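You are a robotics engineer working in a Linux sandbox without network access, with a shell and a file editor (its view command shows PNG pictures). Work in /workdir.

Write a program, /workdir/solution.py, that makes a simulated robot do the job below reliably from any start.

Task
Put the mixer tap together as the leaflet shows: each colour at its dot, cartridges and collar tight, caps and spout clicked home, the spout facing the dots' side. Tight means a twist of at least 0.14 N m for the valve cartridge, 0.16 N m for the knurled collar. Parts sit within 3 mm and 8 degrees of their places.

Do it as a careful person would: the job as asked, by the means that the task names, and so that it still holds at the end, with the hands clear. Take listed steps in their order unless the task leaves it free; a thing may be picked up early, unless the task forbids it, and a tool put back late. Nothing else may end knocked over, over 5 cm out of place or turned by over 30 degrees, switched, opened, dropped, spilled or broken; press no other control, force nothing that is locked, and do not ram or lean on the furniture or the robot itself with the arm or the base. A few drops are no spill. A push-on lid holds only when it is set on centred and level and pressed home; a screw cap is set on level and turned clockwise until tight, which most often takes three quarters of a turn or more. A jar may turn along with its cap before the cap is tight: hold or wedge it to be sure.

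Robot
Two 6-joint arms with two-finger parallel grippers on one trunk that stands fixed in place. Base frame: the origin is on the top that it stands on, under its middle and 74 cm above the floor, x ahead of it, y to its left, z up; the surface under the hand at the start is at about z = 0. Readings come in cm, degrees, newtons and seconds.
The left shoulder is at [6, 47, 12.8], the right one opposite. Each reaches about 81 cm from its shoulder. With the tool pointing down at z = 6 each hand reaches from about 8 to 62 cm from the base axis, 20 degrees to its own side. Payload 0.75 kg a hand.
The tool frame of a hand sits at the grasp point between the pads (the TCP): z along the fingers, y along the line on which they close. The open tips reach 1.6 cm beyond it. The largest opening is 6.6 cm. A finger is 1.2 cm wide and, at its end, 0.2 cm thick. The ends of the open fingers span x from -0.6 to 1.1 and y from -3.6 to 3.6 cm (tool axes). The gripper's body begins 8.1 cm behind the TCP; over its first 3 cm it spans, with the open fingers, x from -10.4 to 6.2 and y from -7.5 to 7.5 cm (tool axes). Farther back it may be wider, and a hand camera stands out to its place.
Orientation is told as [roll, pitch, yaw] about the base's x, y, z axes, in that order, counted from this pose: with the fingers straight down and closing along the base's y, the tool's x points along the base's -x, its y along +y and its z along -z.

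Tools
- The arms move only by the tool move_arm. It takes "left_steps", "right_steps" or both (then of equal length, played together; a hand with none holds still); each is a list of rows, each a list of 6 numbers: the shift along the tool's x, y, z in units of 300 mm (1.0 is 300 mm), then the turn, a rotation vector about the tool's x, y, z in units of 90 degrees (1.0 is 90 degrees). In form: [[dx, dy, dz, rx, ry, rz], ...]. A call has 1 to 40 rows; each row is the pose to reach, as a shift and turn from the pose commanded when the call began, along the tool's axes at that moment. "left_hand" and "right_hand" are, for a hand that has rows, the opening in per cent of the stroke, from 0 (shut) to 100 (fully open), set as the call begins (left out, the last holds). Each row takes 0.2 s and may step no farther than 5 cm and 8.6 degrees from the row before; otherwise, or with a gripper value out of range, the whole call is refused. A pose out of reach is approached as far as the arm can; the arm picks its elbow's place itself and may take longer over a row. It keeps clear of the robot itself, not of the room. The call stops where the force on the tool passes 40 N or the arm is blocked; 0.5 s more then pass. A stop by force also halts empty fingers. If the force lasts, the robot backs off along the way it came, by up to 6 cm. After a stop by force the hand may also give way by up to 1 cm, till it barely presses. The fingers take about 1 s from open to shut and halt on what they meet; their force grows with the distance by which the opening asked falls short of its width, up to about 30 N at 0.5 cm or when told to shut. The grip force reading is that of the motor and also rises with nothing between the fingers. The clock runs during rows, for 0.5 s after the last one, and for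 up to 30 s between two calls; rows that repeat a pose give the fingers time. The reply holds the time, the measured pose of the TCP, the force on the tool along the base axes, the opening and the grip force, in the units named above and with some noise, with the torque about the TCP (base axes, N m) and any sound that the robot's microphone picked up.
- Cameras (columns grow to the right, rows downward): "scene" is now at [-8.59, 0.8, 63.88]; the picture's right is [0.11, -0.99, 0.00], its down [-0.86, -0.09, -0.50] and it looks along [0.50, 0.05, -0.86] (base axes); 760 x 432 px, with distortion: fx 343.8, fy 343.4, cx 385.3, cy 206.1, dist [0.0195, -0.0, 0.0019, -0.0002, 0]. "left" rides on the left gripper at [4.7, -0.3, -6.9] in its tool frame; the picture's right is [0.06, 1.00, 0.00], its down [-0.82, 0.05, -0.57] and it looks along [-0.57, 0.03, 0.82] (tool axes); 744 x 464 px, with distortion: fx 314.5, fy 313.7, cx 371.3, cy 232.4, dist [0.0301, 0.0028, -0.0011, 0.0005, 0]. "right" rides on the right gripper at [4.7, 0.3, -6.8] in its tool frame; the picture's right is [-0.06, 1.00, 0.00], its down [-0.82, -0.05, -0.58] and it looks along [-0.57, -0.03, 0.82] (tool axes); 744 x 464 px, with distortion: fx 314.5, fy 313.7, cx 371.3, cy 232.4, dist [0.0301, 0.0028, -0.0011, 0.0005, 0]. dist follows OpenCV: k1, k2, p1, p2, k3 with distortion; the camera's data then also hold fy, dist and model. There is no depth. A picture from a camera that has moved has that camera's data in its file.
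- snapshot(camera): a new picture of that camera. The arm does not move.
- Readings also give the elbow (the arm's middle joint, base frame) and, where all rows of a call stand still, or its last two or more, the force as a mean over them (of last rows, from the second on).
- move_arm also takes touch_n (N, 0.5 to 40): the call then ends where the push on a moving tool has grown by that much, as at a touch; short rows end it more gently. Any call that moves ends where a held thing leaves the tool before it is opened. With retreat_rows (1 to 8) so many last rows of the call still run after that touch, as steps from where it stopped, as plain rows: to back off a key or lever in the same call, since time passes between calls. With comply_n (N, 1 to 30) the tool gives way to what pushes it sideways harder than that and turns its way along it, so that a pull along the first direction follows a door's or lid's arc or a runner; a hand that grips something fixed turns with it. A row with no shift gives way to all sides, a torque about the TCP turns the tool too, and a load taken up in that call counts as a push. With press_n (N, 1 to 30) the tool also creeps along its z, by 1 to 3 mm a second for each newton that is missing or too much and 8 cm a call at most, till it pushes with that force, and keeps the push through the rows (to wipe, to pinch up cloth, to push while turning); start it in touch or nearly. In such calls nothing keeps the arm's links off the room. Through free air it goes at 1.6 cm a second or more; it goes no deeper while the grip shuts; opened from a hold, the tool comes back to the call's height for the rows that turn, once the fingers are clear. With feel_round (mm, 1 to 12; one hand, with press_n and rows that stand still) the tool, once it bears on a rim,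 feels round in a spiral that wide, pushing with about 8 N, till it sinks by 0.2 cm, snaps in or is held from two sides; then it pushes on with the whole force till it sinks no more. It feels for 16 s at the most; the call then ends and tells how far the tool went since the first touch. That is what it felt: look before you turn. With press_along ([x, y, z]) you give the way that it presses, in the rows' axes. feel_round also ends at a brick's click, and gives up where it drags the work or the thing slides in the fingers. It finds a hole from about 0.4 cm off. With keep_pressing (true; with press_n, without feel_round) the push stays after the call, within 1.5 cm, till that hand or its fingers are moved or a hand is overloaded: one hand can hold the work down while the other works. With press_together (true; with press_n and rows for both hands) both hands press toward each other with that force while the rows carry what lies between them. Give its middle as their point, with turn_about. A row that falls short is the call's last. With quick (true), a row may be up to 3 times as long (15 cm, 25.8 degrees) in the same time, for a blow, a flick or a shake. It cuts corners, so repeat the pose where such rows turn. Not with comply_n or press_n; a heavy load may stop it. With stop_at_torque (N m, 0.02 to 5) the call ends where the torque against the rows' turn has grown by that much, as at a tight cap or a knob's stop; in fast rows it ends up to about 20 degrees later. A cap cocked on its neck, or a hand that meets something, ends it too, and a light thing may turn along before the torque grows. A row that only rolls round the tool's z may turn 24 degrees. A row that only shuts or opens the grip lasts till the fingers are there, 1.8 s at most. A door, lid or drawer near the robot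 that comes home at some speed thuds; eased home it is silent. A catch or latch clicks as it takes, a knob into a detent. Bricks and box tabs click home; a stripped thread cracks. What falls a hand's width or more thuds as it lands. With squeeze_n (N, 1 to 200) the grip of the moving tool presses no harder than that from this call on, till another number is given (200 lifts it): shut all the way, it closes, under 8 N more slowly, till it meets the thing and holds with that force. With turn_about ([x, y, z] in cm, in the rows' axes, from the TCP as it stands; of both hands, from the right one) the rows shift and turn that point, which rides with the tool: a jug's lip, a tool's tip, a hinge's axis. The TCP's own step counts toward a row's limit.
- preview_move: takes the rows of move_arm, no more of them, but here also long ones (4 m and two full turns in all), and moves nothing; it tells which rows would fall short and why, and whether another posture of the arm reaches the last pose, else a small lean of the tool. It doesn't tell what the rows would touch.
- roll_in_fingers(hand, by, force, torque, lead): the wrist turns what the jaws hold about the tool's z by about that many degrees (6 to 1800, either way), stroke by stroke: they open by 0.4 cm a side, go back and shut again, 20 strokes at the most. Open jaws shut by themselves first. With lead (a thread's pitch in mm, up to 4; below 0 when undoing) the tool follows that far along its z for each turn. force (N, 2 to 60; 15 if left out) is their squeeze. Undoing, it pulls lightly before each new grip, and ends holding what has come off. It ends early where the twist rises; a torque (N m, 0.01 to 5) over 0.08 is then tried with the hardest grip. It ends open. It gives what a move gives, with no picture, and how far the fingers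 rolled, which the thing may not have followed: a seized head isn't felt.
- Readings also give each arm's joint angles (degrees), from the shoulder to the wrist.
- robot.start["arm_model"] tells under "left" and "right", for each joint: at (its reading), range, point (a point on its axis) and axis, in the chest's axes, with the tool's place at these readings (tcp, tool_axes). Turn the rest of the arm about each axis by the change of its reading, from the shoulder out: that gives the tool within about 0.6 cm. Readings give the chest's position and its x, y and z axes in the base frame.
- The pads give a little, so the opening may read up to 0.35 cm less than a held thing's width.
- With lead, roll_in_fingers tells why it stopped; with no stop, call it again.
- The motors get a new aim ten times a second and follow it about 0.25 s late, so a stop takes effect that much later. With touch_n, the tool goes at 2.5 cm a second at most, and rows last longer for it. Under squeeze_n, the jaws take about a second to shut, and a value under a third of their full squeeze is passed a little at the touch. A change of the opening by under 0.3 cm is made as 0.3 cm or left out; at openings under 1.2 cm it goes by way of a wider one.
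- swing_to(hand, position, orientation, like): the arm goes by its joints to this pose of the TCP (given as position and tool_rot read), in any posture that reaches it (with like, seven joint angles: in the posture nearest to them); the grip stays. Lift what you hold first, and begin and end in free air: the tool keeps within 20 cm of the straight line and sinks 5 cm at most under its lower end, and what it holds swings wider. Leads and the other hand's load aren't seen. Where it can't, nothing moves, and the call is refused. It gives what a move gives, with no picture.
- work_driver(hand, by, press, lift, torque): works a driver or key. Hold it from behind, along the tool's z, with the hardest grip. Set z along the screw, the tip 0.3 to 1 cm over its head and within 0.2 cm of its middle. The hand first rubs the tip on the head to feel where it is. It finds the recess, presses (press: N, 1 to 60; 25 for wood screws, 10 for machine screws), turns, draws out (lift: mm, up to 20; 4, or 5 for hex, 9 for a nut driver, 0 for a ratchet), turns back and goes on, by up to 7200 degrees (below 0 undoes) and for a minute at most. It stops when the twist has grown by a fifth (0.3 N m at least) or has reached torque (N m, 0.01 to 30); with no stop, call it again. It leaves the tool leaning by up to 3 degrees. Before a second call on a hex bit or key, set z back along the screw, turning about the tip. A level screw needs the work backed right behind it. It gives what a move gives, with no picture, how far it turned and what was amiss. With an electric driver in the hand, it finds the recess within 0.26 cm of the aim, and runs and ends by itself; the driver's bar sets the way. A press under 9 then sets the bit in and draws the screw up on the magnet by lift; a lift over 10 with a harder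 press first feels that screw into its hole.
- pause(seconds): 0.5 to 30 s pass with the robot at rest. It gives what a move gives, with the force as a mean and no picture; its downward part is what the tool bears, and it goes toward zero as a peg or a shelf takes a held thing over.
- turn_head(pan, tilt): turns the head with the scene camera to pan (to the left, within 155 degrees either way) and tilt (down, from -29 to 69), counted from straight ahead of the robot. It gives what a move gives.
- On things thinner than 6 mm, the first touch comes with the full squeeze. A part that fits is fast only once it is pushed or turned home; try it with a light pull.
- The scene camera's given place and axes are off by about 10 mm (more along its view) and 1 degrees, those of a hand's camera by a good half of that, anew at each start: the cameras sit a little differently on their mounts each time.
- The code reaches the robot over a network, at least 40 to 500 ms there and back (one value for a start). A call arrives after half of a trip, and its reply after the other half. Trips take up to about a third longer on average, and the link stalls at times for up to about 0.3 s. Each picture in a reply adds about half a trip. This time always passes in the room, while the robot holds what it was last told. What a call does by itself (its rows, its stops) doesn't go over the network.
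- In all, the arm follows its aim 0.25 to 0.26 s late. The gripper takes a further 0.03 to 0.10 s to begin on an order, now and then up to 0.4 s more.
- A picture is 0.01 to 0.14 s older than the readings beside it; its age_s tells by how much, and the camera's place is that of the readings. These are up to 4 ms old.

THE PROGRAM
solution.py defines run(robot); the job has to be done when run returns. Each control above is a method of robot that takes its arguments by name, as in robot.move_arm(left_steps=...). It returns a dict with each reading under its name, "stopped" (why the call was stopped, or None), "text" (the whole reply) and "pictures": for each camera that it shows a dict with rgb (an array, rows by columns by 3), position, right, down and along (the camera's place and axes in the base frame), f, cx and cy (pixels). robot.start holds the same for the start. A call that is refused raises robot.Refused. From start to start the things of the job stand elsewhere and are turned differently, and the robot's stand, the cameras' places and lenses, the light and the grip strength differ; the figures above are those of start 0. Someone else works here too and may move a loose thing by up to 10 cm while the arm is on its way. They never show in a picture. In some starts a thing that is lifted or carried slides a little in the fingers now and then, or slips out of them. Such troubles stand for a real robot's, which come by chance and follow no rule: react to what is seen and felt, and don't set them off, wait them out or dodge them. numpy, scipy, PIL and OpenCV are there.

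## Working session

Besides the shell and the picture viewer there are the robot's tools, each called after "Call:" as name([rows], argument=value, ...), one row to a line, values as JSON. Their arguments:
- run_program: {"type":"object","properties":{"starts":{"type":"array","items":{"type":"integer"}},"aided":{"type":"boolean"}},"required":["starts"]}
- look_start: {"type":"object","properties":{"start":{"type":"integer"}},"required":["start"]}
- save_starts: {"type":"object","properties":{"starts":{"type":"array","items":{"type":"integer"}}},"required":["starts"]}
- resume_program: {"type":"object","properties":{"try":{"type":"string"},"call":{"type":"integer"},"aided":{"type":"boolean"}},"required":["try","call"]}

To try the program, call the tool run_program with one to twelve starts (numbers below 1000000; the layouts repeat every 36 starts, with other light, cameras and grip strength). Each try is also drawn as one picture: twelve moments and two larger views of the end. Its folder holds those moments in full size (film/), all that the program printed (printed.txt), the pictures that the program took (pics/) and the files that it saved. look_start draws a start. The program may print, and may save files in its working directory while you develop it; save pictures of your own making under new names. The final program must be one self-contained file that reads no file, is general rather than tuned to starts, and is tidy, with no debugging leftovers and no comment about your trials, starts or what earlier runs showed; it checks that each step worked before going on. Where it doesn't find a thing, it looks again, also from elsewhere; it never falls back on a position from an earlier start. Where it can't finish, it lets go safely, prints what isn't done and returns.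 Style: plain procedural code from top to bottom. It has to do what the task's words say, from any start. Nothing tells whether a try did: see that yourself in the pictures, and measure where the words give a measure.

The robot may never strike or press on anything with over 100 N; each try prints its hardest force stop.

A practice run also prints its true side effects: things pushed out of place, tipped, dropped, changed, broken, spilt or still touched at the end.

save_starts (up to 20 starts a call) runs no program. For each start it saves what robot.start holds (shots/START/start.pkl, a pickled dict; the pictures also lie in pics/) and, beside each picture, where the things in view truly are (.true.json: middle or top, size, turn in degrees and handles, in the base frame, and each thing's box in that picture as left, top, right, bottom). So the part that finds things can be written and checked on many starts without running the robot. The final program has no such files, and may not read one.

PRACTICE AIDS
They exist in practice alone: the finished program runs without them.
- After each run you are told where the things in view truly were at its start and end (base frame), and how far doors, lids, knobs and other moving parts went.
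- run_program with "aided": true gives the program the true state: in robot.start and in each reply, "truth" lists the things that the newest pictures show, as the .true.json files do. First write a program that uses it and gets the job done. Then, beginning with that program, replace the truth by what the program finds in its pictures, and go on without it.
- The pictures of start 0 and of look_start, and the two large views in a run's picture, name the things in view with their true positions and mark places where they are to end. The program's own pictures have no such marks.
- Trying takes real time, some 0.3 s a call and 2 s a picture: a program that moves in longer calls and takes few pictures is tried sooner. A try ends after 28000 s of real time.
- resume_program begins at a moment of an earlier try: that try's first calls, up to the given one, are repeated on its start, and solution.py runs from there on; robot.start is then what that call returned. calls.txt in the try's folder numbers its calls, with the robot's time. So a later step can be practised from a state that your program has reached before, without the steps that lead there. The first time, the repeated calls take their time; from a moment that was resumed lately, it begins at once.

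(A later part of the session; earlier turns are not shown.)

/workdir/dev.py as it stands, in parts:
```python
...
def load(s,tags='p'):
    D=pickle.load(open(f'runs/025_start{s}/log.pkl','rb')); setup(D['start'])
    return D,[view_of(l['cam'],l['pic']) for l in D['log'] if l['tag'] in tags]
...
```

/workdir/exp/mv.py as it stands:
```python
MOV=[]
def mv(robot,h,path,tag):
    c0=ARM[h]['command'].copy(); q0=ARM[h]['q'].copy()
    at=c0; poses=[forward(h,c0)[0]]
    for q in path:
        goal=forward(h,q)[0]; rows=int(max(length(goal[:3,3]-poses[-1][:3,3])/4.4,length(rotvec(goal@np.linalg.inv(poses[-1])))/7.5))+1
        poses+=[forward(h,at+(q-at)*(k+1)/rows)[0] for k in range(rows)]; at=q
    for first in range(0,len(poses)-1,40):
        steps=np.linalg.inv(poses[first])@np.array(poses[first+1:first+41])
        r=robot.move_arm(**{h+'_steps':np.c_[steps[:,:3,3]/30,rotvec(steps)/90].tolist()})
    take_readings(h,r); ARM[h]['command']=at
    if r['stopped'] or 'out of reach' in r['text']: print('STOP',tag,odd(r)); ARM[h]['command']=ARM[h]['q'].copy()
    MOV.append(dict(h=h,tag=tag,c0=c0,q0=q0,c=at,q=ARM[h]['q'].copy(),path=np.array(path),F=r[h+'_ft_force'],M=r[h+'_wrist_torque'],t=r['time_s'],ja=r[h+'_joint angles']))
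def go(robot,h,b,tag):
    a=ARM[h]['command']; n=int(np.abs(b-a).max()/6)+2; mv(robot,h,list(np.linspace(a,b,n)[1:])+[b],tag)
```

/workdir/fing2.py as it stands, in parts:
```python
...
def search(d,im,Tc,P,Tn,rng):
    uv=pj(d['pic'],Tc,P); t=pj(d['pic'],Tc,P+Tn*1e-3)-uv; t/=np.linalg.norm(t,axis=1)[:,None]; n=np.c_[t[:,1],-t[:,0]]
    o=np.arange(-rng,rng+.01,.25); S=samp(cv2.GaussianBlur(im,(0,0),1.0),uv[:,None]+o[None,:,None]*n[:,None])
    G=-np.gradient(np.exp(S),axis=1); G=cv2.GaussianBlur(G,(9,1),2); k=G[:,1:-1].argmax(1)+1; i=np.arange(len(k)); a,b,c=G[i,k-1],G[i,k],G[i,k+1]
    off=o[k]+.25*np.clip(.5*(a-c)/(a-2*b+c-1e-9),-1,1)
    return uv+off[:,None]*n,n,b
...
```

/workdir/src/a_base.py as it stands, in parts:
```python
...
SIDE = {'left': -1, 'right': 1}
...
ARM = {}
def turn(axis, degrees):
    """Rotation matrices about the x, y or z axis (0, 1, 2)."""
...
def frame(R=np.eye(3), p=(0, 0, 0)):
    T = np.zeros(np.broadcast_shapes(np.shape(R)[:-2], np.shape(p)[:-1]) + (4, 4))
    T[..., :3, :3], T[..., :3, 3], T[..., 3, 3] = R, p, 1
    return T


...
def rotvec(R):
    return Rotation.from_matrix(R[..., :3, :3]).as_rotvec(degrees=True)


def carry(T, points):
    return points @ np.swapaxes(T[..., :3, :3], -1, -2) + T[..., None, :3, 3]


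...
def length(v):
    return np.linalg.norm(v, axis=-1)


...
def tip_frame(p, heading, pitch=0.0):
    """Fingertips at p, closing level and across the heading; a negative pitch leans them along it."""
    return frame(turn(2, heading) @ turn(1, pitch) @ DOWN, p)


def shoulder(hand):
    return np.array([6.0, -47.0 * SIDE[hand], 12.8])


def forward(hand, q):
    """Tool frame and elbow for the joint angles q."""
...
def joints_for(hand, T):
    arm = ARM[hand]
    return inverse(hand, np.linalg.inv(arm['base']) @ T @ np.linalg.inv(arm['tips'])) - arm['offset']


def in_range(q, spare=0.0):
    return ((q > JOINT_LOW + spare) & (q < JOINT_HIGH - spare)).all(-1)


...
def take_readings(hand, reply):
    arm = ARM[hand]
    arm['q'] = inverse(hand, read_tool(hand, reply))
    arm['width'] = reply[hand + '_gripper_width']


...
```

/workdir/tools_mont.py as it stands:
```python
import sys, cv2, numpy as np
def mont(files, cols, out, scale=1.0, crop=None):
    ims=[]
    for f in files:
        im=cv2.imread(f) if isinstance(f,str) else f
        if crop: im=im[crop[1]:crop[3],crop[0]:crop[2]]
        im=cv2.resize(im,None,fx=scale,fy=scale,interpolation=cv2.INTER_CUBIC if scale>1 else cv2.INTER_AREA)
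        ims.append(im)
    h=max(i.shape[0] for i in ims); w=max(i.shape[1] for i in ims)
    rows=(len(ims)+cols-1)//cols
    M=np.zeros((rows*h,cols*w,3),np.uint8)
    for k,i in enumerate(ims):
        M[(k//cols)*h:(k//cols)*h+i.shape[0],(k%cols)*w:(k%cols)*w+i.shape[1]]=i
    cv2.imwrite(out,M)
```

View /workdir/tmp/m.png

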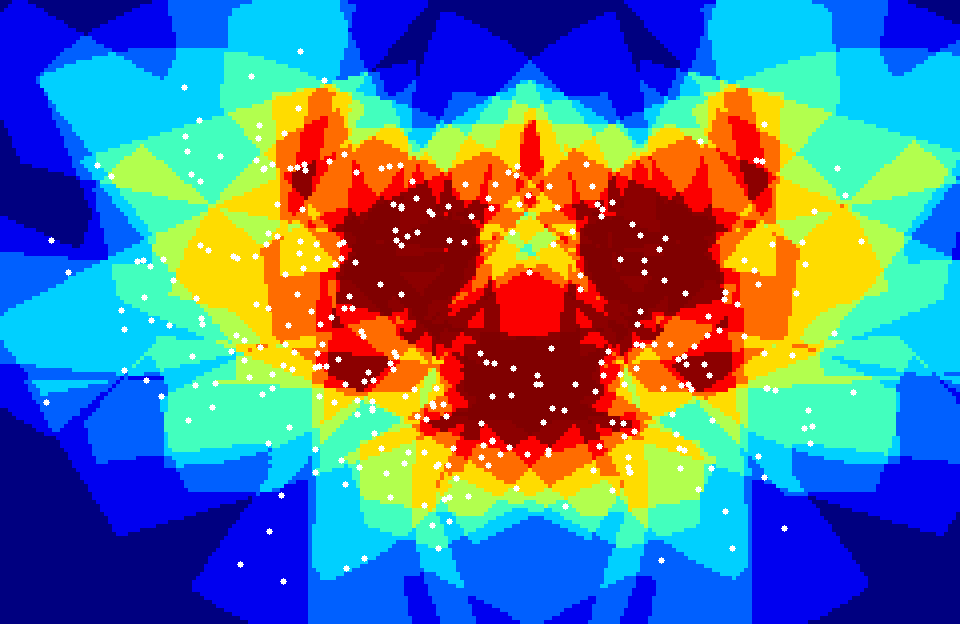

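```bash
cd /workdir && cat > exp/m13.py <<'EOF'
def run(robot):
    for h in SIDE:
        ARM[h]=dict(base=np.eye(4),offset=np.zeros(6),tips=frame(p=[.38,0,1.6]),mount=np.eye(4)); take_readings(h,robot.start); ARM[h]['command']=ARM[h]['q'].copy()
    def pose(h,r,az,z,head,pitch):
        s=SIDE[h]; return joints_for(h,tip_frame(shoulder(h)*[1,1,0]+turn(2,s*az)[:,0]*r+[0,0,z],s*(az+head),pitch))
    for h in SIDE: go(robot,h,pose(h,22,8,24,0,0),'park')
    h='right'; out=[]
    def prev(qs,tag):
        c=ARM[h]['command']; steps=np.linalg.inv(forward(h,c)[0])@forward(h,np.array(qs))[0]
        try: r=robot.preview_move(right_steps=np.c_[steps[:,:3,3]/30,rotvec(steps)/90].tolist()); t=r['text']
        except Exception as e: t='EXC '+str(e)
        out.append((tag,np.array(qs),t))
    for q6 in (80,95,102,110,116,121):
        for sg in (1,-1):
            prev([[30,10,170-q6,0,q6,sg*a] for a in (0,60,90,100,110,120,130,140,150,160,168)],'q6 %d %d'%(q6,sg))
    for az in (20,70):
      for head in (0,60,90,130,165):
        for pitch in (0,25,-25):
            prev([pose(h,35,az,12,0,0)]+[pose(h,r,az,1,head,pitch) for r in (35,28,25,22,20,18,16,14,12)],'near az %d head %d pitch %d'%(az,head,pitch))
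    for head in (0,45,90,-45,-90):
        prev([pose(h,35,60,12,0,0)]+[pose(h,47,az,1,head,0) for az in (60,70,74,77,80,83,86,89)],'pole %d'%head)
    pickle.dump(out,open('out.pkl','wb'))
EOF
cat src/a_base.py exp/x.py exp/mv.py exp/m13.py > solution.py; python3 - <<'EOF'
import json,numpy as np
for s in range(20):
    T=json.load(open(f'/workdir/shots/{s}/pics/000_scene.true.json'))['things']
    ys=[t['centre'][1] for t in T[:16]]; sp=[t for t in T if 'tap' in t['name']]
    lf=[t for t in T if 'leaf' in t['name']]
    print(s,len(T),max(ys),min(ys),[(t['centre'],t['yaw']) for t in sp],[(t['centre'],t['size'],t['yaw'],t['tilt']) for t in lf])
EOF
```

```text
0 16 47.1 -38.7 [] []
1 16 37.1 -41.7 [] []
2 16 48.8 -15.8 [] []
3 16 40.9 -30.9 [] []
4 16 60.2 -22.6 [] []
5 16 59.6 -28.3 [] []
6 16 47.2 -29.6 [] []
7 16 44.3 -32.1 [] []
8 16 39.5 -35.0 [] []
9 16 44.8 -21.6 [] []
10 16 50.8 -24.7 [] []
11 16 45.8 -34.7 [] []
12 16 35.5 -33.6 [] []
13 16 45.6 -39.7 [] []
14 16 42.4 -35.3 [] []
15 16 47.7 -34.5 [] []
16 16 40.9 -35.8 [] []
17 16 50.4 -26.2 [] []
18 16 48.1 -40.7 [] []
19 16 40.8 -38.3 [] []
```

Call:
run_program(starts=[0], aided=true)

```text
start 0: the program ran to its end; ended at 23 s after 49 calls; force stops 0; side effects: none; picture: runs/029_start0/film.png
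truly, at the start (base frame, cm): seat seal middle [18.2, 21.3, 0.4], turned 157.0 degrees; base ring middle [32.9, 22.3, 0.4], turned 90.0 degrees; valve shroud middle [44.1, -3.7, 1.7], turned -103.0 degrees; cross handle middle [23.8, 29.4, 0.8], turned 92.0 degrees; seat seal middle [26.8, -14.3, 0.4], turned -156.0 degrees; base ring middle [16.7, -35.6, 0.4], turned -61.0 degrees; valve shroud middle [13.2, -2.5, 1.7], turned 75.0 degrees; cross handle middle [11.0, -12.7, 0.8], turned 168.0 degrees; flow strainer middle [13.9, 18.3, 0.4], turned -99.0 degrees; spout bush middle [48.9, -38.7, 0.7], turned -160.0 degrees; spout seal middle [29.9, 47.1, 0.4], turned -31.0 degrees; valve cartridge middle [44.5, 16.8, 1.4], turned 87.0 degrees; index cap middle [34.5, -28.8, 0.6], turned -41.0 degrees; valve cartridge middle [52.7, 33.7, 1.4], turned -101.0 degrees; index cap middle [24.6, 4.2, 0.6], turned -70.0 degrees; knurled collar middle [31.9, 33.9, 0.9], turned -108.0 degrees
truly, at the end (base frame, cm): seat seal middle [18.2, 21.3, 0.4], turned 157.0 degrees; base ring middle [32.9, 22.3, 0.4], turned 90.0 degrees; valve shroud middle [44.1, -3.7, 1.7], turned -103.0 degrees; cross handle middle [23.8, 29.4, 0.8], turned 92.0 degrees; seat seal middle [26.8, -14.3, 0.4], turned -156.0 degrees; base ring middle [16.7, -35.6, 0.4], turned -61.0 degrees; valve shroud middle [13.2, -2.5, 1.7], turned 75.0 degrees; cross handle middle [11.0, -12.7, 0.8], turned 168.0 degrees; flow strainer middle [13.9, 18.3, 0.4], turned -99.0 degrees; spout bush middle [48.9, -38.7, 0.7], turned -160.0 degrees; spout seal middle [29.9, 47.1, 0.4], turned -31.0 degrees; valve cartridge middle [44.5, 16.8, 1.4], turned 87.0 degrees; index cap middle [34.5, -28.8, 0.6],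 turned -41.0 degrees; valve cartridge middle [52.7, 33.7, 1.4], turned -101.0 degrees; index cap middle [24.6, 4.2, 0.6], turned -70.0 degrees; knurled collar middle [31.9, 33.9, 0.9], turned -108.0 degrees
```

```bash
cd /workdir && python3 - <<'EOF'
import pickle,numpy as np,re
out=pickle.load(open('runs/029_start0/out.pkl','rb'))
for tag,qs,t in out:
    print(tag,'|',t[:260].replace('\n',' / '))
EOF
```

```text
q6 80 1 | every row is in reach
q6 80 -1 | right hand would fall short: row 10, 11 (row 10: joint 6 at its end (1 is at the shoulder); short by 0.1 cm and 24.0 degrees; another posture of the arm reaches the last pose)
q6 95 1 | every row is in reach
q6 95 -1 | right hand would fall short: row 10, 11 (row 10: joint 6 at its end (1 is at the shoulder); short by 0.1 cm and 24.0 degrees; another posture of the arm reaches the last pose)
q6 102 1 | every row is in reach
q6 102 -1 | right hand would fall short: row 10, 11 (row 10: joint 6 at its end (1 is at the shoulder); short by 0.1 cm and 24.0 degrees; another posture of the arm reaches the last pose)
q6 110 1 | every row is in reach
q6 110 -1 | right hand would fall short: row 10, 11 (row 10: joint 6 at its end (1 is at the shoulder); short by 0.1 cm and 24.0 degrees; another posture of the arm reaches the last pose)
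q6 116 1 | every row is in reach
q6 116 -1 | right hand would fall short: row 10, 11 (row 10: joint 6 at its end (1 is at the shoulder); short by 0.1 cm and 24.0 degrees; another posture of the arm reaches the last pose)
q6 121 1 | every row is in reach
q6 121 -1 | right hand would fall short: row 10, 11 (row 10: joint 6 at its end (1 is at the shoulder); short by 0.1 cm and 24.0 degrees; another posture of the arm reaches the last pose)
near az 20 head 0 pitch 0 | right hand would fall short: row 10 (row 10: the arm would meet the robot's body; short by 1.2 cm and 0.0 degrees; no clear posture reaches the last pose from here; it does with the tool turned by [-14.0, 6.0, 0.0] degrees about the base axes)
near az 20 head 0 pitch 25 | every row is in reach
near az 20 head 0 pitch -25 | right hand would fall short: row 6, 7, 8, 9, 10 (row 6: the arm would meet the robot's body; short by 0.9 cm and 0.0 degrees; no clear posture reaches the last pose from here)
near az 20 head 60 pitch 0 | right hand would fall short: row 8, 9, 10 (row 8: the arm would meet the robot's body; short by 1.7 cm and 0.0 degrees; no clear posture reaches the last pose from here)
near az 20 head 60 pitch 25 | right hand would fall short: row 9, 10 (row 9: the arm would meet the robot's body; short by 1.8 cm and 0.0 degrees; no clear posture reaches the last pose from here)
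near az 20 head 60 pitch -25 | right hand would fall short: row 7, 8, 9, 10 (row 7: the arm would meet the robot's body; short by 0.8 cm and 0.0 degrees; no clear posture reaches the last pose from here)
near az 20 head 90 pitch 0 | right hand would fall short: row 8, 9, 10 (row 8: the arm would meet the robot's body; short by 1.4 cm and 0.0 degrees; no clear posture reaches the last pose from here)
near az 20 head 90 pitch 25 | right hand would fall short: row 8, 9, 10 (row 8: the arm would meet the robot's body; short by 1.4 cm and 0.0 degrees; no clear posture reaches the last pose from here)
near az 20 head 90 pitch -25 | right hand would fall short: row 8, 9, 10 (row 8: the arm would meet the robot's body; short by 1.3 cm and 0.0 degrees; no clear posture reaches the last pose from here)
near az 20 head 130 pitch 0 | right hand would fall short: row 8, 9, 10 (row 8: the arm would meet the robot's body; short by 1.5 cm and 0.0 degrees; no clear posture reaches the last pose from here)
near az 20 head 130 pitch 25 | right hand would fall short: row 6, 7, 8, 9, 10 (row 6: the arm would meet the robot's body; short by 0.6 cm and 0.0 degrees; no clear posture reaches the last pose from here)
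near az 20 head 130 pitch -25 | right hand would fall short: row 9, 10 (row 9: the arm would meet the robot's body; short by 0.4 cm and 0.0 degrees; no clear posture reaches the last pose from here)
near az 20 head 165 pitch 0 | right hand would fall short: row 9, 10 (row 9: the arm would meet the robot's body; short by 1.3 cm and 0.0 degrees; no clear posture reaches the last pose from here; it does with the tool turned by [-3.0, 30.0, 0.0] degrees about the base axes)
near az 20 head 165 pitch 25 | right hand would fall short: row 4, 5, 6, 7, 8, 9, 10 (row 4: the arm would meet the robot's body; short by 2.4 cm and 0.0 degrees; no clear posture reaches the last pose from here)
near az 20 head 165 pitch -25 | every row is in reach
near az 70 head 0 pitch 0 | right hand would fall short: row 10 (row 10: the arm would meet the robot's body; short by 1.0 cm and 0.0 degrees; no clear posture reaches the last pose from here; it does with the tool turned by [-14.0, 5.0, 0.0] degrees about the base axes)
near az 70 head 0 pitch 25 | every row is in reach
near az 70 head 0 pitch -25 | right hand would fall short: row 7, 8, 9, 10 (row 7: the arm would meet the robot's body; short by 1.9 cm and 0.0 degrees; no clear posture reaches the last pose from here)
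near az 70 head 60 pitch 0 | right hand would fall short: row 9, 10 (row 9: the arm would meet the robot's body; short by 2.1 cm and 0.0 degrees; no clear posture reaches the last pose from here)
near az 70 head 60 pitch 25 | right hand would fall short: row 2, 3, 4, 5, 6, 7, 8, 9, 10 (row 2: the arm would meet the robot's body; short by 4.5 cm and 25.0 degrees; no clear posture reaches the last pose from here)
near az 70 head 60 pitch -25 | right hand would fall short: row 7, 8, 9, 10 (row 7: the arm would meet the robot's body; short by 0.4 cm and 0.0 degrees; no clear posture reaches the last pose from here)
near az 70 head 90 pitch 0 | right hand would fall short: row 8, 9, 10 (row 8: the arm would meet the robot's body; short by 0.8 cm and 0.0 degrees; no clear posture reaches the last pose from here)
near az 70 head 90 pitch 25 | right hand would fall short: row 2, 3, 4, 5, 6, 7, 8, 9, 10 (row 2: the arm would meet the robot's body; short by 6.5 cm and 54.0 degrees; no clear posture reaches the last pose from here)
near az 70 head 90 pitch -25 | right hand would fall short: row 8, 9, 10 (row 8: the arm would meet the robot's body; short by 0.8 cm and 0.0 degrees; no clear posture reaches the last pose from here)
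near az 70 head 130 pitch 0 | right hand would fall short: row 2, 3, 4, 5, 6, 7, 8, 9, 10 (row 2: joint 6 at its end (1 is at the shoulder); short by 2.6 cm and 54.0 degrees; no clear posture reaches the last pose from here)
near az 70 head 130 pitch 25 | right hand would fall short: row 2, 3, 4, 5, 6, 7, 8, 9, 10 (row 2: joint 6 at its end (1 is at the shoulder); short by 3.5 cm and 68.0 degrees; no clear posture reaches the last pose from here)
near az 70 head 130 pitch -25 | right hand would fall short: row 2, 3, 4, 5, 6, 7, 8, 9, 10 (row 2: joint 6 at its end (1 is at the shoulder); short by 2.1 cm and 45.0 degrees; no clear posture reaches the last pose from here)
near az 70 head 165 pitch 0 | right hand would fall short: row 2, 3, 4, 5, 6, 7, 8, 9, 10 (row 2: joint 6 at its end (1 is at the shoulder); short by 1.0 cm and 18.0 degrees; no clear posture reaches the last pose from here)
near az 70 head 165 pitch 25 | right hand would fall short: row 2, 3, 4, 5, 6, 7, 8, 9, 10 (row 2: joint 6 at its end (1 is at the shoulder); short by 1.4 cm and 23.0 degrees; no clear posture reaches the last pose from here)
near az 70 head 165 pitch -25 | right hand would fall short: row 2, 3, 4, 5, 6, 7, 8, 9, 10 (row 2: joint 6 at its end (1 is at the shoulder); short by 0.9 cm and 17.0 degrees; another posture of the arm reaches the last pose)
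pole 0 | right hand would fall short: row 6, 7, 8, 9 (row 6: the arm would meet the robot's body; short by 2.7 cm and 3.0 degrees; no clear posture reaches the last pose from here)
pole 45 | right hand would fall short: row 5, 6, 7, 8, 9 (row 5: the arm would meet the robot's body; short by 0.6 cm and 1.0 degrees; no clear posture reaches the last pose from here)
pole 90 | right hand would fall short: row 5, 6, 7, 8, 9 (row 5: the arm would meet the robot's body; short by 0.6 cm and 1.0 degrees; no clear posture reaches the last pose from here)
pole -45 | right hand would fall short: row 6, 7, 8, 9 (row 6: the arm would meet the robot's body; short by 2.4 cm and 3.0 degrees; no clear posture reaches the last pose from here)
pole -90 | right hand would fall short: row 6, 7, 8, 9 (row 6: the arm would meet the robot's body; short by 2.4 cm and 3.0 degrees; no clear posture reaches the last pose from here; it does with the tool turned by [1.0, 30.0, 1.0] degrees about the base axes)
```

```bash
cd /workdir && grep -h -A2 STOP runs/025_start*/printed.txt | cut -c1-300 | head; cat > exp/m13.py <<'EOF'
def run(robot):
    for h in SIDE:
        ARM[h]=dict(base=np.eye(4),offset=np.zeros(6),tips=frame(p=[.38,0,1.6]),mount=np.eye(4)); take_readings(h,robot.start); ARM[h]['command']=ARM[h]['q'].copy()
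    def pose(h,r,az,z,head,pitch):
        s=SIDE[h]; return joints_for(h,tip_frame(shoulder(h)*[1,1,0]+turn(2,s*az)[:,0]*r+[0,0,z],s*(az+head),pitch))
    for h in SIDE: go(robot,h,pose(h,22,8,24,0,0),'park')
    h='right'; out=[]
    go(robot,h,pose(h,36,55,22,0,0),'park')
    def prev(qs,tag):
        c=ARM[h]['command']; steps=np.linalg.inv(forward(h,c)[0])@forward(h,np.array(qs))[0]
        try: r=robot.preview_move(right_steps=np.c_[steps[:,:3,3]/30,rotvec(steps)/90].tolist()); t=r['text']
        except Exception as e: t='EXC '+str(e)
        out.append((tag,np.array(qs),t))
    rng=np.random.default_rng(0)
    n=0
    while n<170:
        pole=n<100
        phi=rng.uniform(-100,30) if pole else rng.uniform(-10,110); c=np.zeros(3) if pole else shoulder(h)*[1,1,0]
        z=rng.choice([1,1,1,8,20]); head=rng.uniform(-180,180); pitch=rng.choice([0,0,20,-20,40,-40])
        qs=joints_for(h,tip_frame(c+np.arange(24 if pole else 28,4.9 if pole else 8.9,-.5)[:,None]*turn(2,phi)[:,0]+[0,0,z],head,pitch))
        k=np.argmin(np.r_[in_range(qs,2),False])
        if k<24 or length(rotvec(forward(h,qs[0])[0]@np.linalg.inv(forward(h,ARM[h]['command'])[0])))>165 or np.abs(qs[0]-ARM[h]['command']).max()>160: continue
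        prev(qs[:k],(pole,phi,z,head,pitch)); n+=1
    pickle.dump(out,open('out.pkl','wb'))
EOF
cat src/a_base.py exp/x.py exp/mv.py exp/m13.py > solution.py
```

```text
STOP big []
unsafe right (33, 50, 16, 100, 20)
unsafe right (30, 35, 16, 60, -35)
--
STOP big []
STOP big []
--
STOP big []
unsafe right (33, 50, 16, 100, 20)
unsafe right (30, 35, 16, 60, -35)
```

Call:
run_program(starts=[0])

```text
start 0: the program ran to its end; ended at 70 s after 173 calls; force stops 0; side effects: none; picture: runs/030_start0/film.png
truly, at the start (base frame, cm): seat seal middle [18.2, 21.3, 0.4], turned 157.0 degrees; base ring middle [32.9, 22.3, 0.4], turned 90.0 degrees; valve shroud middle [44.1, -3.7, 1.7], turned -103.0 degrees; cross handle middle [23.8, 29.4, 0.8], turned 92.0 degrees; seat seal middle [26.8, -14.3, 0.4], turned -156.0 degrees; base ring middle [16.7, -35.6, 0.4], turned -61.0 degrees; valve shroud middle [13.2, -2.5, 1.7], turned 75.0 degrees; cross handle middle [11.0, -12.7, 0.8], turned 168.0 degrees; flow strainer middle [13.9, 18.3, 0.4], turned -99.0 degrees; spout bush middle [48.9, -38.7, 0.7], turned -160.0 degrees; spout seal middle [29.9, 47.1, 0.4], turned -31.0 degrees; valve cartridge middle [44.5, 16.8, 1.4], turned 87.0 degrees; index cap middle [34.5, -28.8, 0.6], turned -41.0 degrees; valve cartridge middle [52.7, 33.7, 1.4], turned -101.0 degrees; index cap middle [24.6, 4.2, 0.6], turned -70.0 degrees; knurled collar middle [31.9, 33.9, 0.9], turned -108.0 degrees
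truly, at the end (base frame, cm): seat seal middle [18.2, 21.3, 0.4], turned 157.0 degrees; base ring middle [32.9, 22.3, 0.4], turned 90.0 degrees; valve shroud middle [44.1, -3.7, 1.7], turned -103.0 degrees; cross handle middle [23.8, 29.4, 0.8], turned 92.0 degrees; seat seal middle [26.8, -14.3, 0.4], turned -156.0 degrees; base ring middle [16.7, -35.6, 0.4], turned -61.0 degrees; valve shroud middle [13.2, -2.5, 1.7], turned 75.0 degrees; cross handle middle [11.0, -12.7, 0.8], turned 168.0 degrees; flow strainer middle [13.9, 18.3, 0.4], turned -99.0 degrees; spout bush middle [48.9, -38.7, 0.7], turned -160.0 degrees; spout seal middle [29.9, 47.1, 0.4], turned -31.0 degrees; valve cartridge middle [44.5, 16.8, 1.4], turned 87.0 degrees; index cap middle [34.5, -28.8, 0.6], turned -41.0 degrees; valve cartridge middle [52.7, 33.7, 1.4], turned -101.0 degrees; index cap middle [24.6, 4.2, 0.6], turned -70.0 degrees; knurled collar middle [31.9, 33.9, 0.9], turned -108.0 degrees
```

```bash
cd /workdir && cat > t3.py <<'EOF'
from dev import *
import re
out=pickle.load(open('runs/030_start0/out.pkl','rb'))
rows=[]
for (pole,phi,z,head,pitch),qs,t in out:
    m=re.search(r'\(row (\d+): ([^;]*); short by ([\d.]+) cm and ([\d.]+)',t)
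    k=int(m.group(1))-1 if m else len(qs)-1
    T,E=forward('right',qs[k]); c=np.zeros(3) if pole else shoulder('right')*[1,1,0]
    W=T[:3,3]-19.97*T[:3,2]
    B=carry(T,np.array([[-11,2.5,-9.5],[-11,-2.5,-9.5],[-11,0,-14.5],[6.2,0,-7.3],[2.5,7.7,-7.3],[-2.5,7.7,-7.3],[2.5,-7.7,-7.3],[-2.5,-7.7,-7.3],[0,7.7,-10.5],[0,-7.7,-10.5]]))
    r=length((B-c)[:,:2]); F=np.linspace(W,E,20)
    rows.append((pole,z,pitch,round(phi),round(head),m.group(2)[-10:] if m else 'ok',k,m and m.group(3),'tip %.1f wrist %.1f body %.1f(%d z%.0f) fore %.1f'%(length((T[:3,3]-c)[:2]),length((W-c)[:2]),r.min(),r.argmin(),B[r.argmin(),2],length((F-c)[:,:2]).min())))
for r in sorted(rows,key=lambda r:r[:4]):
    if r[0] and r[1]!=8: print(*r[1:])
EOF
python3 t3.py; grep -n "out of reach" runs/025_start*/printed.txt | head -3
```

```text
1 -40 -91 -156 bot's body 0 1.0 tip 23.7 wrist 21.9 body 14.3(9 z11) fore 21.9
1 -40 -81 140 bot's body 26 0.4 tip 11.6 wrist 23.0 body 8.2(1 z17) fore 23.0
1 -40 -77 15 bot's body 0 17.9 tip 24.0 wrist 28.0 body 16.9(5 z10) fore 28.0
1 -40 -47 -164 bot's body 32 0.6 tip 8.4 wrist 18.7 body 5.1(1 z17) fore 18.4
1 -40 -45 -149 bot's body 30 0.5 tip 9.2 wrist 18.0 body 5.7(7 z10) fore 17.3
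1 -40 -43 0 bot's body 0 9.4 tip 23.5 wrist 16.8 body 13.3(8 z11) fore 16.8
1 -40 -36 99 ok 23 None tip 13.0 wrist 24.2 body 9.6(0 z17) fore 24.2
1 -40 -15 -157 bot's body 36 0.7 tip 6.6 wrist 18.7 body 3.4(1 z17) fore 16.8
1 -40 12 165 bot's body 37 0.6 tip 6.2 wrist 18.6 body 3.3(0 z17) fore 18.4
1 -40 28 100 bot's body 19 0.3 tip 14.3 wrist 16.6 body 6.2(5 z10) fore 16.6
1 -20 -86 154 bot's body 0 5.7 tip 24.1 wrist 28.2 body 18.0(7 z10) fore 28.2
1 -20 -80 71 bot's body 0 12.2 tip 24.2 wrist 30.3 body 16.8(0 z15) fore 30.3
1 -20 -78 13 bot's body 0 14.8 tip 24.0 wrist 25.1 body 16.3(5 z10) fore 25.1
1 -20 -35 103 bot's body 20 0.6 tip 14.1 wrist 19.8 body 7.7(0 z15) fore 19.8
1 -20 -10 84 bot's body 18 0.8 tip 15.0 wrist 17.0 body 7.4(5 z10) fore 17.0
1 -20 -1 154 bot's body 29 0.4 tip 9.7 wrist 16.2 body 2.2(0 z15) fore 16.2
1 -20 5 -76 bot's body 7 0.3 tip 20.5 wrist 20.7 body 12.6(9 z13) fore 16.3
1 -20 7 -8 bot's body 0 2.1 tip 23.8 wrist 17.3 body 15.9(3 z7) fore 15.7
1 -20 27 91 bot's body 10 0.3 tip 18.9 wrist 17.2 body 10.0(4 z9) fore 16.4
1 0 -90 133 bot's body 0 16.4 tip 23.7 wrist 23.7 body 15.2(1 z12) fore 23.7
1 0 -82 78 bot's body 0 12.1 tip 23.6 wrist 23.6 body 12.5(0 z12) fore 23.6
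1 0 -67 -174 bot's body 0 4.6 tip 23.9 wrist 23.9 body 15.8(7 z10) fore 23.9
1 0 -56 -18 bot's body 5 0.7 tip 21.8 wrist 21.8 body 15.8(4 z10) fore 21.8
1 0 -32 173 bot's body 13 0.5 tip 17.2 wrist 17.2 body 6.7(1 z12) fore 17.2
1 0 -27 77 bot's body 15 0.6 tip 16.4 wrist 16.4 body 8.4(5 z10) fore 16.4
1 0 -26 98 bot's body 15 0.6 tip 16.3 wrist 16.3 body 8.7(5 z10) fore 16.3
1 0 -25 171 bot's body 14 0.3 tip 16.6 wrist 16.6 body 5.4(1 z12) fore 16.6
1 0 -17 -165 bot's body 15 0.5 tip 16.2 wrist 16.2 body 6.8(1 z12) fore 16.2
1 0 -15 73 bot's body 16 0.5 tip 16.0 wrist 16.0 body 8.3(8 z13) fore 16.0
1 0 -12 76 bot's body 16 0.5 tip 16.0 wrist 16.0 body 8.3(8 z13) fore 16.0
1 0 -6 -38 bot's body 16 0.4 tip 16.3 wrist 16.3 body 11.5(6 z10) fore 16.2
1 0 -6 -53 bot's body 16 0.4 tip 16.3 wrist 16.3 body 9.6(6 z10) fore 16.2
1 0 11 83 bot's body 12 0.3 tip 18.1 wrist 18.1 body 10.0(4 z10) fore 16.4
1 0 16 44 bot's body 12 0.8 tip 18.3 wrist 18.3 body 13.2(3 z10) fore 16.1
1 0 21 82 bot's body 9 0.7 tip 19.7 wrist 19.7 body 11.9(4 z10) fore 16.2
1 0 23 4 bot's body 9 0.5 tip 19.9 wrist 19.9 body 14.1(3 z10) fore 16.3
1 20 -99 -152 bot's body 0 24.9 tip 24.6 wrist 29.3 body 19.3(6 z10) fore 29.3
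1 20 -92 -25 bot's body 0 8.2 tip 24.4 wrist 27.9 body 17.8(4 z10) fore 27.9
1 20 -91 88 bot's body 0 16.5 tip 23.1 wrist 16.3 body 7.8(2 z12) fore 16.3
1 20 -90 -26 bot's body 0 6.9 tip 24.4 wrist 28.2 body 18.0(4 z10) fore 28.2
1 20 -61 -170 bot's body 0 11.2 tip 23.7 wrist 22.7 body 15.2(7 z8) fore 22.7
1 20 -55 168 bot's body 0 8.7 tip 23.3 wrist 19.1 body 14.2(1 z8) fore 19.1
1 20 -23 -39 bot's body 30 0.7 tip 9.9 wrist 16.6 body 6.7(3 z11) fore 16.6
1 20 -19 41 bot's body 25 0.6 tip 12.0 wrist 16.8 body 7.2(4 z10) fore 16.0
1 20 -12 -61 bot's body 26 0.4 tip 11.6 wrist 17.1 body 8.3(6 z10) fore 17.1
1 20 9 -63 bot's body 24 0.4 tip 12.3 wrist 16.2 body 6.1(6 z10) fore 16.2
1 20 10 173 bot's body 0 5.0 tip 23.1 wrist 16.8 body 9.6(0 z8) fore 14.8
1 20 14 149 bot's body 0 4.8 tip 23.4 wrist 19.3 body 14.6(5 z8) fore 14.6
1 40 -98 149 bot's body 0 25.3 tip 23.5 wrist 22.5 body 14.4(9 z10) fore 22.5
1 40 -89 103 bot's body 0 18.2 tip 22.7 wrist 10.6 body 6.8(2 z6) fore 10.6
1 40 -84 53 bot's body 0 5.5 tip 23.1 wrist 16.8 body 12.8(8 z10) fore 16.8
1 40 -70 52 bot's body 11 0.7 tip 17.8 wrist 16.4 body 8.2(8 z10) fore 16.4
1 40 -46 76 bot's body 10 0.4 tip 18.3 wrist 16.6 body 8.6(8 z10) fore 16.2
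1 40 -46 46 bot's body 27 0.5 tip 10.5 wrist 17.3 body 4.7(4 z9) fore 16.2
1 40 -31 179 bot's body 0 10.0 tip 22.9 wrist 13.7 body 10.6(1 z2) fore 13.7
1 40 -9 173 bot's body 0 10.0 tip 22.7 wrist 9.9 body 5.0(2 z6) fore 9.9
1 40 -8 108 bot's body 1 0.4 tip 23.0 wrist 21.6 body 13.7(8 z10) fore 16.2
1 40 11 -39 bot's body 34 0.4 tip 7.9 wrist 19.4 body 7.9(3 z12) fore 19.4
1 40 22 -179 bot's body 0 17.1 tip 22.8 wrist 11.8 body 8.9(0 z2) fore 7.8
20 -40 -75 23 bot's body 0 12.3 tip 24.1 wrist 29.2 body 17.5(5 z29) fore 29.2
20 -40 -49 22 bot's body 0 4.5 tip 23.8 wrist 23.3 body 15.0(8 z30) fore 23.3
20 -40 -7 27 bot's body 0 2.8 tip 23.4 wrist 14.8 body 13.7(8 z30) fore 14.8
20 -20 -77 165 bot's body 4 0.5 tip 22.1 wrist 26.0 body 15.8(7 z29) fore 26.0
20 -20 -63 19 bot's body 0 5.6 tip 24.0 wrist 24.0 body 16.1(8 z32) fore 24.0
20 -20 -45 178 bot's body 26 0.6 tip 11.1 wrist 16.8 body 5.1(1 z34) fore 16.8
20 -20 -25 166 bot's body 29 0.4 tip 9.7 wrist 16.4 body 2.5(1 z34) fore 16.4
20 -20 -7 40 bot's body 7 0.6 tip 20.4 wrist 16.5 body 11.5(4 z28) fore 16.5
20 0 -60 131 bot's body 0 0.6 tip 23.6 wrist 23.6 body 12.4(1 z31) fore 23.6
20 0 -54 -39 bot's body 5 0.3 tip 21.9 wrist 21.9 body 16.0(3 z29) fore 21.9
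20 0 -48 158 bot's body 7 0.5 tip 20.2 wrist 20.2 body 9.6(1 z31) fore 20.2
20 0 -47 -147 bot's body 8 0.6 tip 19.9 wrist 19.9 body 12.0(7 z29) fore 19.9
20 0 -31 100 bot's body 13 0.3 tip 17.3 wrist 17.3 body 10.2(5 z29) fore 17.3
20 0 -26 -39 bot's body 15 0.3 tip 16.9 wrist 16.9 body 10.9(3 z29) fore 16.9
20 0 -25 62 bot's body 15 0.5 tip 16.5 wrist 16.5 body 8.8(4 z29) fore 16.5
20 0 -9 96 bot's body 15 0.4 tip 16.4 wrist 16.4 body 8.4(5 z29) fore 16.3
20 0 -3 -27 bot's body 16 0.7 tip 16.3 wrist 16.3 body 10.9(3 z29) fore 16.1
20 20 -85 -180 bot's body 0 15.3 tip 23.9 wrist 24.6 body 16.2(6 z29) fore 24.6
20 20 -32 -165 bot's body 0 1.0 tip 23.4 wrist 19.6 body 14.5(7 z27) fore 19.6
20 20 5 176 bot's body 0 2.7 tip 23.1 wrist 16.4 body 8.4(2 z31) fore 15.3
20 40 -96 -174 bot's body 0 21.9 tip 24.3 wrist 30.3 body 18.2(6 z28) fore 30.3
20 40 -95 41 bot's body 0 7.8 tip 23.1 wrist 17.0 body 12.8(8 z29) fore 17.0
```

```bash
cd /workdir && cat > t4.py <<'EOF'
from dev import *
for s in (0,10,13,16):
    D=pickle.load(open(f'runs/025_start{s}/log.pkl','rb'))
    for m in D['mov']:
        if m['tag']=='big' and (m['c'][0]>72 or np.abs(m['c']-m['q']).max()>2.5): print(s,m['h'],m['c'].round(1),m['q'].round(1),m['F'])
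    del D
d=pickle.load(open('shots/0/start.pkl','rb')); print(d['arm_model']['right'])
EOF
python3 t4.py; python3 t3.py | head -0; sed -i 's/if r\[0\] and r\[1\]!=8/if not r[0] and r[3]<70/' t3.py; python3 t3.py
```

```text
0 left [ 74.6 -10.5 104.   -0.   86.5  29.6] [ 74.7 -11.2 104.8  -0.3  86.4  29.9] [-1.8, 3.0, -1.1]
0 left [ 73.   35.7  43.4  -0.  100.9 -12.3] [ 73.   35.5  43.6  -0.3 100.8 -11.9] [-3.7, 10.4, -4.6]
0 right [ 90.  -35.6 123.8   0.   91.7   0. ] [ 76.2 -36.2 124.3  -0.2  91.4  -6.8] [0.4, 1.7, 0.3]
0 right [ 74.6 -10.5 104.    0.   86.5  29.6] [ 75.2 -10.7 104.3  -0.3  86.5  29.8] [-0.4, -2.5, -0.2]
0 right [ 72.4 -16.2 118.7   0.   77.5  60.7] [ 72.5 -15.7 118.5  -0.   77.4  60.9] [2.2, 4.9, 1.1]
0 right [110.  -30.8 136.4 -46.6  76.   98.3] [ 76.3 -41.9 145.3 -37.2  57.   68.2] [0.9, -2.9, -3.3]
0 right [  83.3  -30.7  126.8  -19.6   78.9 -102.7] [ 76.6 -27.7 125.5 -16.1  77.8 -90.4] [1.0, 4.1, -0.1]
10 left [ 74.6 -10.5 104.   -0.   86.5  29.6] [ 74.6 -11.3 105.1  -0.2  86.5  29.9] [-1.1, 3.7, -1.3]
10 left [ 73.   35.7  43.4  -0.  100.9 -12.3] [ 73.   36.2  42.4  -0.3 101.3 -12.3] [-2.5, 9.8, -4.1]
10 right [ 90.  -35.6 123.8   0.   91.7   0. ] [ 76.6 -36.6 124.6  -0.4  91.   -6.2] [0.2, 2.0, 2.0]
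10 right [ 74.6 -10.5 104.    0.   86.5  29.6] [ 75.2 -10.1 103.6  -0.1  87.5  29.9] [-0.7, -4.9, -2.8]
10 right [ 72.4 -16.2 118.7   0.   77.5  60.7] [ 72.  -14.8 117.8  -0.   77.9  60.4] [1.7, 4.7, 1.4]
10 right [110.  -30.8 136.4 -46.6  76.   98.3] [ 76.6 -41.2 145.1 -37.1  57.2  68.6] [0.3, -3.1, -2.4]
10 right [  83.3  -30.7  126.8  -19.6   78.9 -102.7] [ 76.5 -27.7 125.4 -16.1  78.2 -90.9] [1.0, 2.0, 0.1]
13 left [ 74.6 -10.5 104.   -0.   86.5  29.6] [ 74.4 -11.3 104.8  -0.3  86.4  29.3] [0.0, 4.0, -1.2]
13 left [ 73.   35.7  43.4  -0.  100.9 -12.3] [ 73.   35.2  43.8  -0.2 101.  -12.3] [-1.9, 10.8, -4.4]
13 right [ 90.  -35.6 123.8   0.   91.7   0. ] [ 76.4 -35.7 123.9  -0.7  91.4  -6.5] [1.2, 1.0, 0.7]
13 right [ 74.6 -10.5 104.    0.   86.5  29.6] [ 74.6 -10.6 104.5  -0.   87.1  29.2] [-1.3, -4.3, -2.7]
13 right [ 72.4 -16.2 118.7   0.   77.5  60.7] [ 72.3 -15.6 118.5   0.1  77.5  60.6] [2.3, 4.3, 0.5]
13 right [110.  -30.8 136.4 -46.6  76.   98.3] [ 76.6 -41.9 145.2 -36.9  57.4  68.4] [-0.5, -2.1, -2.8]
13 right [  83.3  -30.7  126.8  -19.6   78.9 -102.7] [ 76.7 -27.5 125.5 -16.4  77.7 -90.8] [1.8, 4.0, 1.3]
16 left [ 74.6 -10.5 104.   -0.   86.5  29.6] [ 75.1 -10.9 104.4  -0.5  86.7  30.5] [-0.2, 4.6, -1.2]
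16 left [ 73.   35.7  43.4  -0.  100.9 -12.3] [ 73.   35.1  44.5  -0.4 100.5 -12. ] [-3.3, 10.7, -4.0]
16 right [ 90.  -35.6 123.8   0.   91.7   0. ] [ 76.3 -36.2 124.3  -0.3  91.3  -6.6] [0.8, 2.3, 3.5]
16 right [ 74.6 -10.5 104.    0.   86.5  29.6] [ 75.2 -10.4 104.2  -0.2  87.   29.7] [-1.2, -3.8, -1.2]
16 right [ 72.4 -16.2 118.7   0.   77.5  60.7] [ 72.5 -15.3 118.3   0.   77.5  60.5] [1.6, 5.0, 0.2]
16 right [110.  -30.8 136.4 -46.6  76.   98.3] [ 76.3 -41.9 145.2 -37.2  57.   68. ] [-0.1, -2.9, -3.2]
16 right [  83.3  -30.7  126.8  -19.6   78.9 -102.7] [ 76.3 -27.  125.3 -15.8  78.  -91. ] [0.9, 3.2, 0.1]
{'at': [53.84, 27.58, 0.0, 48.28, 0.01, 105.16, 53.57], 'range': [[-175.0, 175.0], [-104.0, 70.0], [0.0, 0.0], [2.0, 178.0], [-175.0, 175.0], [-105.0, 126.0], [-175.0, 175.0]], 'point': [[6.0, -47.0, -4.8], [6.0, -47.0, 0.0], [6.0, -47.0, 0.0], [17.31, -31.53, 23.84], [28.75, -15.87, 28.73], [34.47, -8.04, 31.17], [34.36, -8.19, 20.7]], 'axis': [[0.0, 0.0, 1.0], [-0.8074, 0.5901, 0.0], [0.0, 0.0, 0.0], [-0.8074, 0.5901, 0.0], [0.5722, 0.7829, 0.2444], [-0.8074, 0.59, 0.0001], [-0.0106, -0.0143, -0.9998]], 'slides': [False, False, False, False, False, False, False], 'tcp': [34.27, -8.32, 11.2], 'tool_axes': [[-0.9999, -0.0039, 0.0099], [-0.004, 0.9999, -0.0142], [-0.0098, -0.0143, -0.9999]]}
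1 -40 13 62 bot's body 14 0.5 tip 20.5 wrist 15.7 body 10.3(8 z11) fore 0.0
1 -40 22 -83 bot's body 24 0.4 tip 16.2 wrist 23.4 body 10.8(7 z10) fore 6.6
1 -40 28 -84 bot's body 26 0.6 tip 15.3 wrist 23.8 body 11.1(7 z10) fore 6.9
1 -40 40 -15 bot's body 12 0.8 tip 21.6 wrist 18.1 body 11.5(9 z11) fore 2.3
1 -40 54 -5 bot's body 0 3.8 tip 27.6 wrist 23.9 body 17.7(9 z11) fore 7.0
1 -20 -7 -101 bot's body 23 0.4 tip 16.5 wrist 18.4 body 8.9(7 z10) fore 0.0
1 -20 0 85 bot's body 22 0.3 tip 17.0 wrist 17.8 body 9.3(5 z10) fore 0.5
1 -20 14 104 bot's body 23 0.6 tip 16.5 wrist 18.0 body 8.8(5 z10) fore 0.4
1 -20 36 175 bot's body 28 0.7 tip 14.1 wrist 19.8 body 7.6(0 z15) fore 0.5
1 -20 62 120 bot's body 20 0.3 tip 17.9 wrist 15.4 body 8.8(4 z9) fore 0.0
1 0 -9 -36 bot's body 25 0.3 tip 15.8 wrist 15.8 body 10.6(3 z10) fore 0.5
1 0 7 -24 bot's body 26 0.7 tip 15.3 wrist 15.3 body 10.4(3 z10) fore 0.0
1 0 8 -24 bot's body 26 0.7 tip 15.3 wrist 15.3 body 10.5(6 z10) fore 0.0
1 0 33 -79 bot's body 21 0.6 tip 17.4 wrist 17.4 body 9.3(7 z10) fore 0.1
1 0 36 -74 bot's body 21 0.6 tip 17.4 wrist 17.4 body 9.3(7 z10) fore 0.1
1 0 38 -80 bot's body 21 0.7 tip 17.3 wrist 17.3 body 9.4(7 z10) fore 0.0
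1 0 42 59 bot's body 29 0.5 tip 13.9 wrist 13.9 body 8.1(3 z10) fore 0.5
1 0 47 -48 bot's body 22 0.6 tip 17.0 wrist 17.0 body 9.3(9 z13) fore 0.4
1 0 51 101 bot's body 24 0.5 tip 16.3 wrist 16.3 body 9.4(4 z10) fore 0.1
1 0 68 156 bot's body 23 0.4 tip 16.5 wrist 16.5 body 8.8(8 z13) fore 0.2
1 20 4 45 bot's body 28 0.4 tip 14.7 wrist 20.5 body 11.8(4 z10) fore 0.4
1 20 35 -102 bot's body 18 0.5 tip 18.3 wrist 14.3 body 9.7(7 z8) fore 0.1
1 20 52 -77 bot's body 19 0.6 tip 17.9 wrist 14.9 body 8.9(7 z8) fore 0.4
1 20 57 45 bot's body 34 0.7 tip 11.9 wrist 18.6 body 8.6(3 z11) fore 0.5
1 20 61 -71 bot's body 20 0.6 tip 17.4 wrist 14.1 body 8.5(7 z8) fore 0.3
1 40 -9 64 bot's body 27 0.7 tip 14.9 wrist 23.1 body 10.4(4 z9) fore 6.9
1 40 7 61 bot's body 29 0.5 tip 14.3 wrist 24.7 body 12.5(4 z9) fore 8.1
1 40 17 70 bot's body 29 0.6 tip 14.3 wrist 24.8 body 12.6(4 z9) fore 8.2
1 40 19 -9 bot's body 35 0.7 tip 11.7 wrist 23.9 body 11.6(3 z12) fore 7.6
1 40 24 25 bot's body 37 0.6 tip 10.8 wrist 23.7 body 10.8(3 z12) fore 7.4
1 40 43 0 bot's body 31 0.6 tip 13.5 wrist 24.9 body 13.3(6 z9) fore 8.2
8 -40 14 -108 bot's body 28 0.4 tip 14.4 wrist 24.1 body 11.0(1 z24) fore 0.6
8 -40 47 -15 bot's body 3 0.6 tip 26.2 wrist 23.2 body 16.4(9 z18) fore 0.3
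8 -20 33 63 bot's body 30 0.4 tip 12.8 wrist 7.8 body 6.2(4 z16) fore 0.1
8 -20 63 58 bot's body 33 0.4 tip 11.3 wrist 4.6 body 3.1(3 z14) fore 0.2
8 0 0 154 bot's body 31 0.8 tip 12.2 wrist 12.2 body 3.0(0 z19) fore 0.1
8 0 8 85 bot's body 28 0.5 tip 14.1 wrist 14.1 body 6.0(4 z17) fore 0.7
8 0 27 54 bot's body 30 0.3 tip 13.3 wrist 13.3 body 8.3(3 z17) fore 0.1
8 20 28 -2 bot's body 31 0.4 tip 13.3 wrist 19.6 body 10.5(3 z18) fore 0.2
8 40 -2 116 bot's body 26 0.3 tip 14.4 wrist 15.1 body 5.7(5 z13) fore 0.2
8 40 59 -61 bot's body 27 0.3 tip 13.9 wrist 14.4 body 4.9(7 z13) fore 0.2
8 40 69 31 bot's body 31 0.7 tip 13.6 wrist 25.2 body 13.5(3 z19) fore 2.0
20 -40 33 91 ok 38 None tip 8.6 wrist 11.6 body 1.3(5 z29) fore 0.6
20 -40 41 -175 ok 38 None tip 9.6 wrist 21.5 body 6.3(0 z36) fore 0.2
20 -20 33 10 bot's body 38 0.6 tip 8.8 wrist 3.8 body 3.6(3 z26) fore 0.7
20 -20 55 40 bot's body 33 0.5 tip 11.3 wrist 5.1 body 4.0(3 z26) fore 0.5
20 0 5 12 ok 38 None tip 9.4 wrist 9.4 body 3.3(3 z29) fore 0.1
20 0 8 -17 ok 38 None tip 9.3 wrist 9.3 body 4.5(3 z29) fore 0.0
20 0 12 27 ok 38 None tip 9.4 wrist 9.4 body 3.7(3 z29) fore 0.1
20 0 12 84 ok 38 None tip 9.1 wrist 9.1 body 1.1(4 z29) fore 0.2
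20 20 12 -44 ok 38 None tip 9.5 wrist 14.8 body 6.1(6 z29) fore 0.6
20 20 53 -100 ok 38 None tip 8.2 wrist 4.1 body 4.3(7 z27) fore 0.4
20 40 35 -97 ok 38 None tip 8.2 wrist 10.5 body 2.1(7 z25) fore 0.5
```

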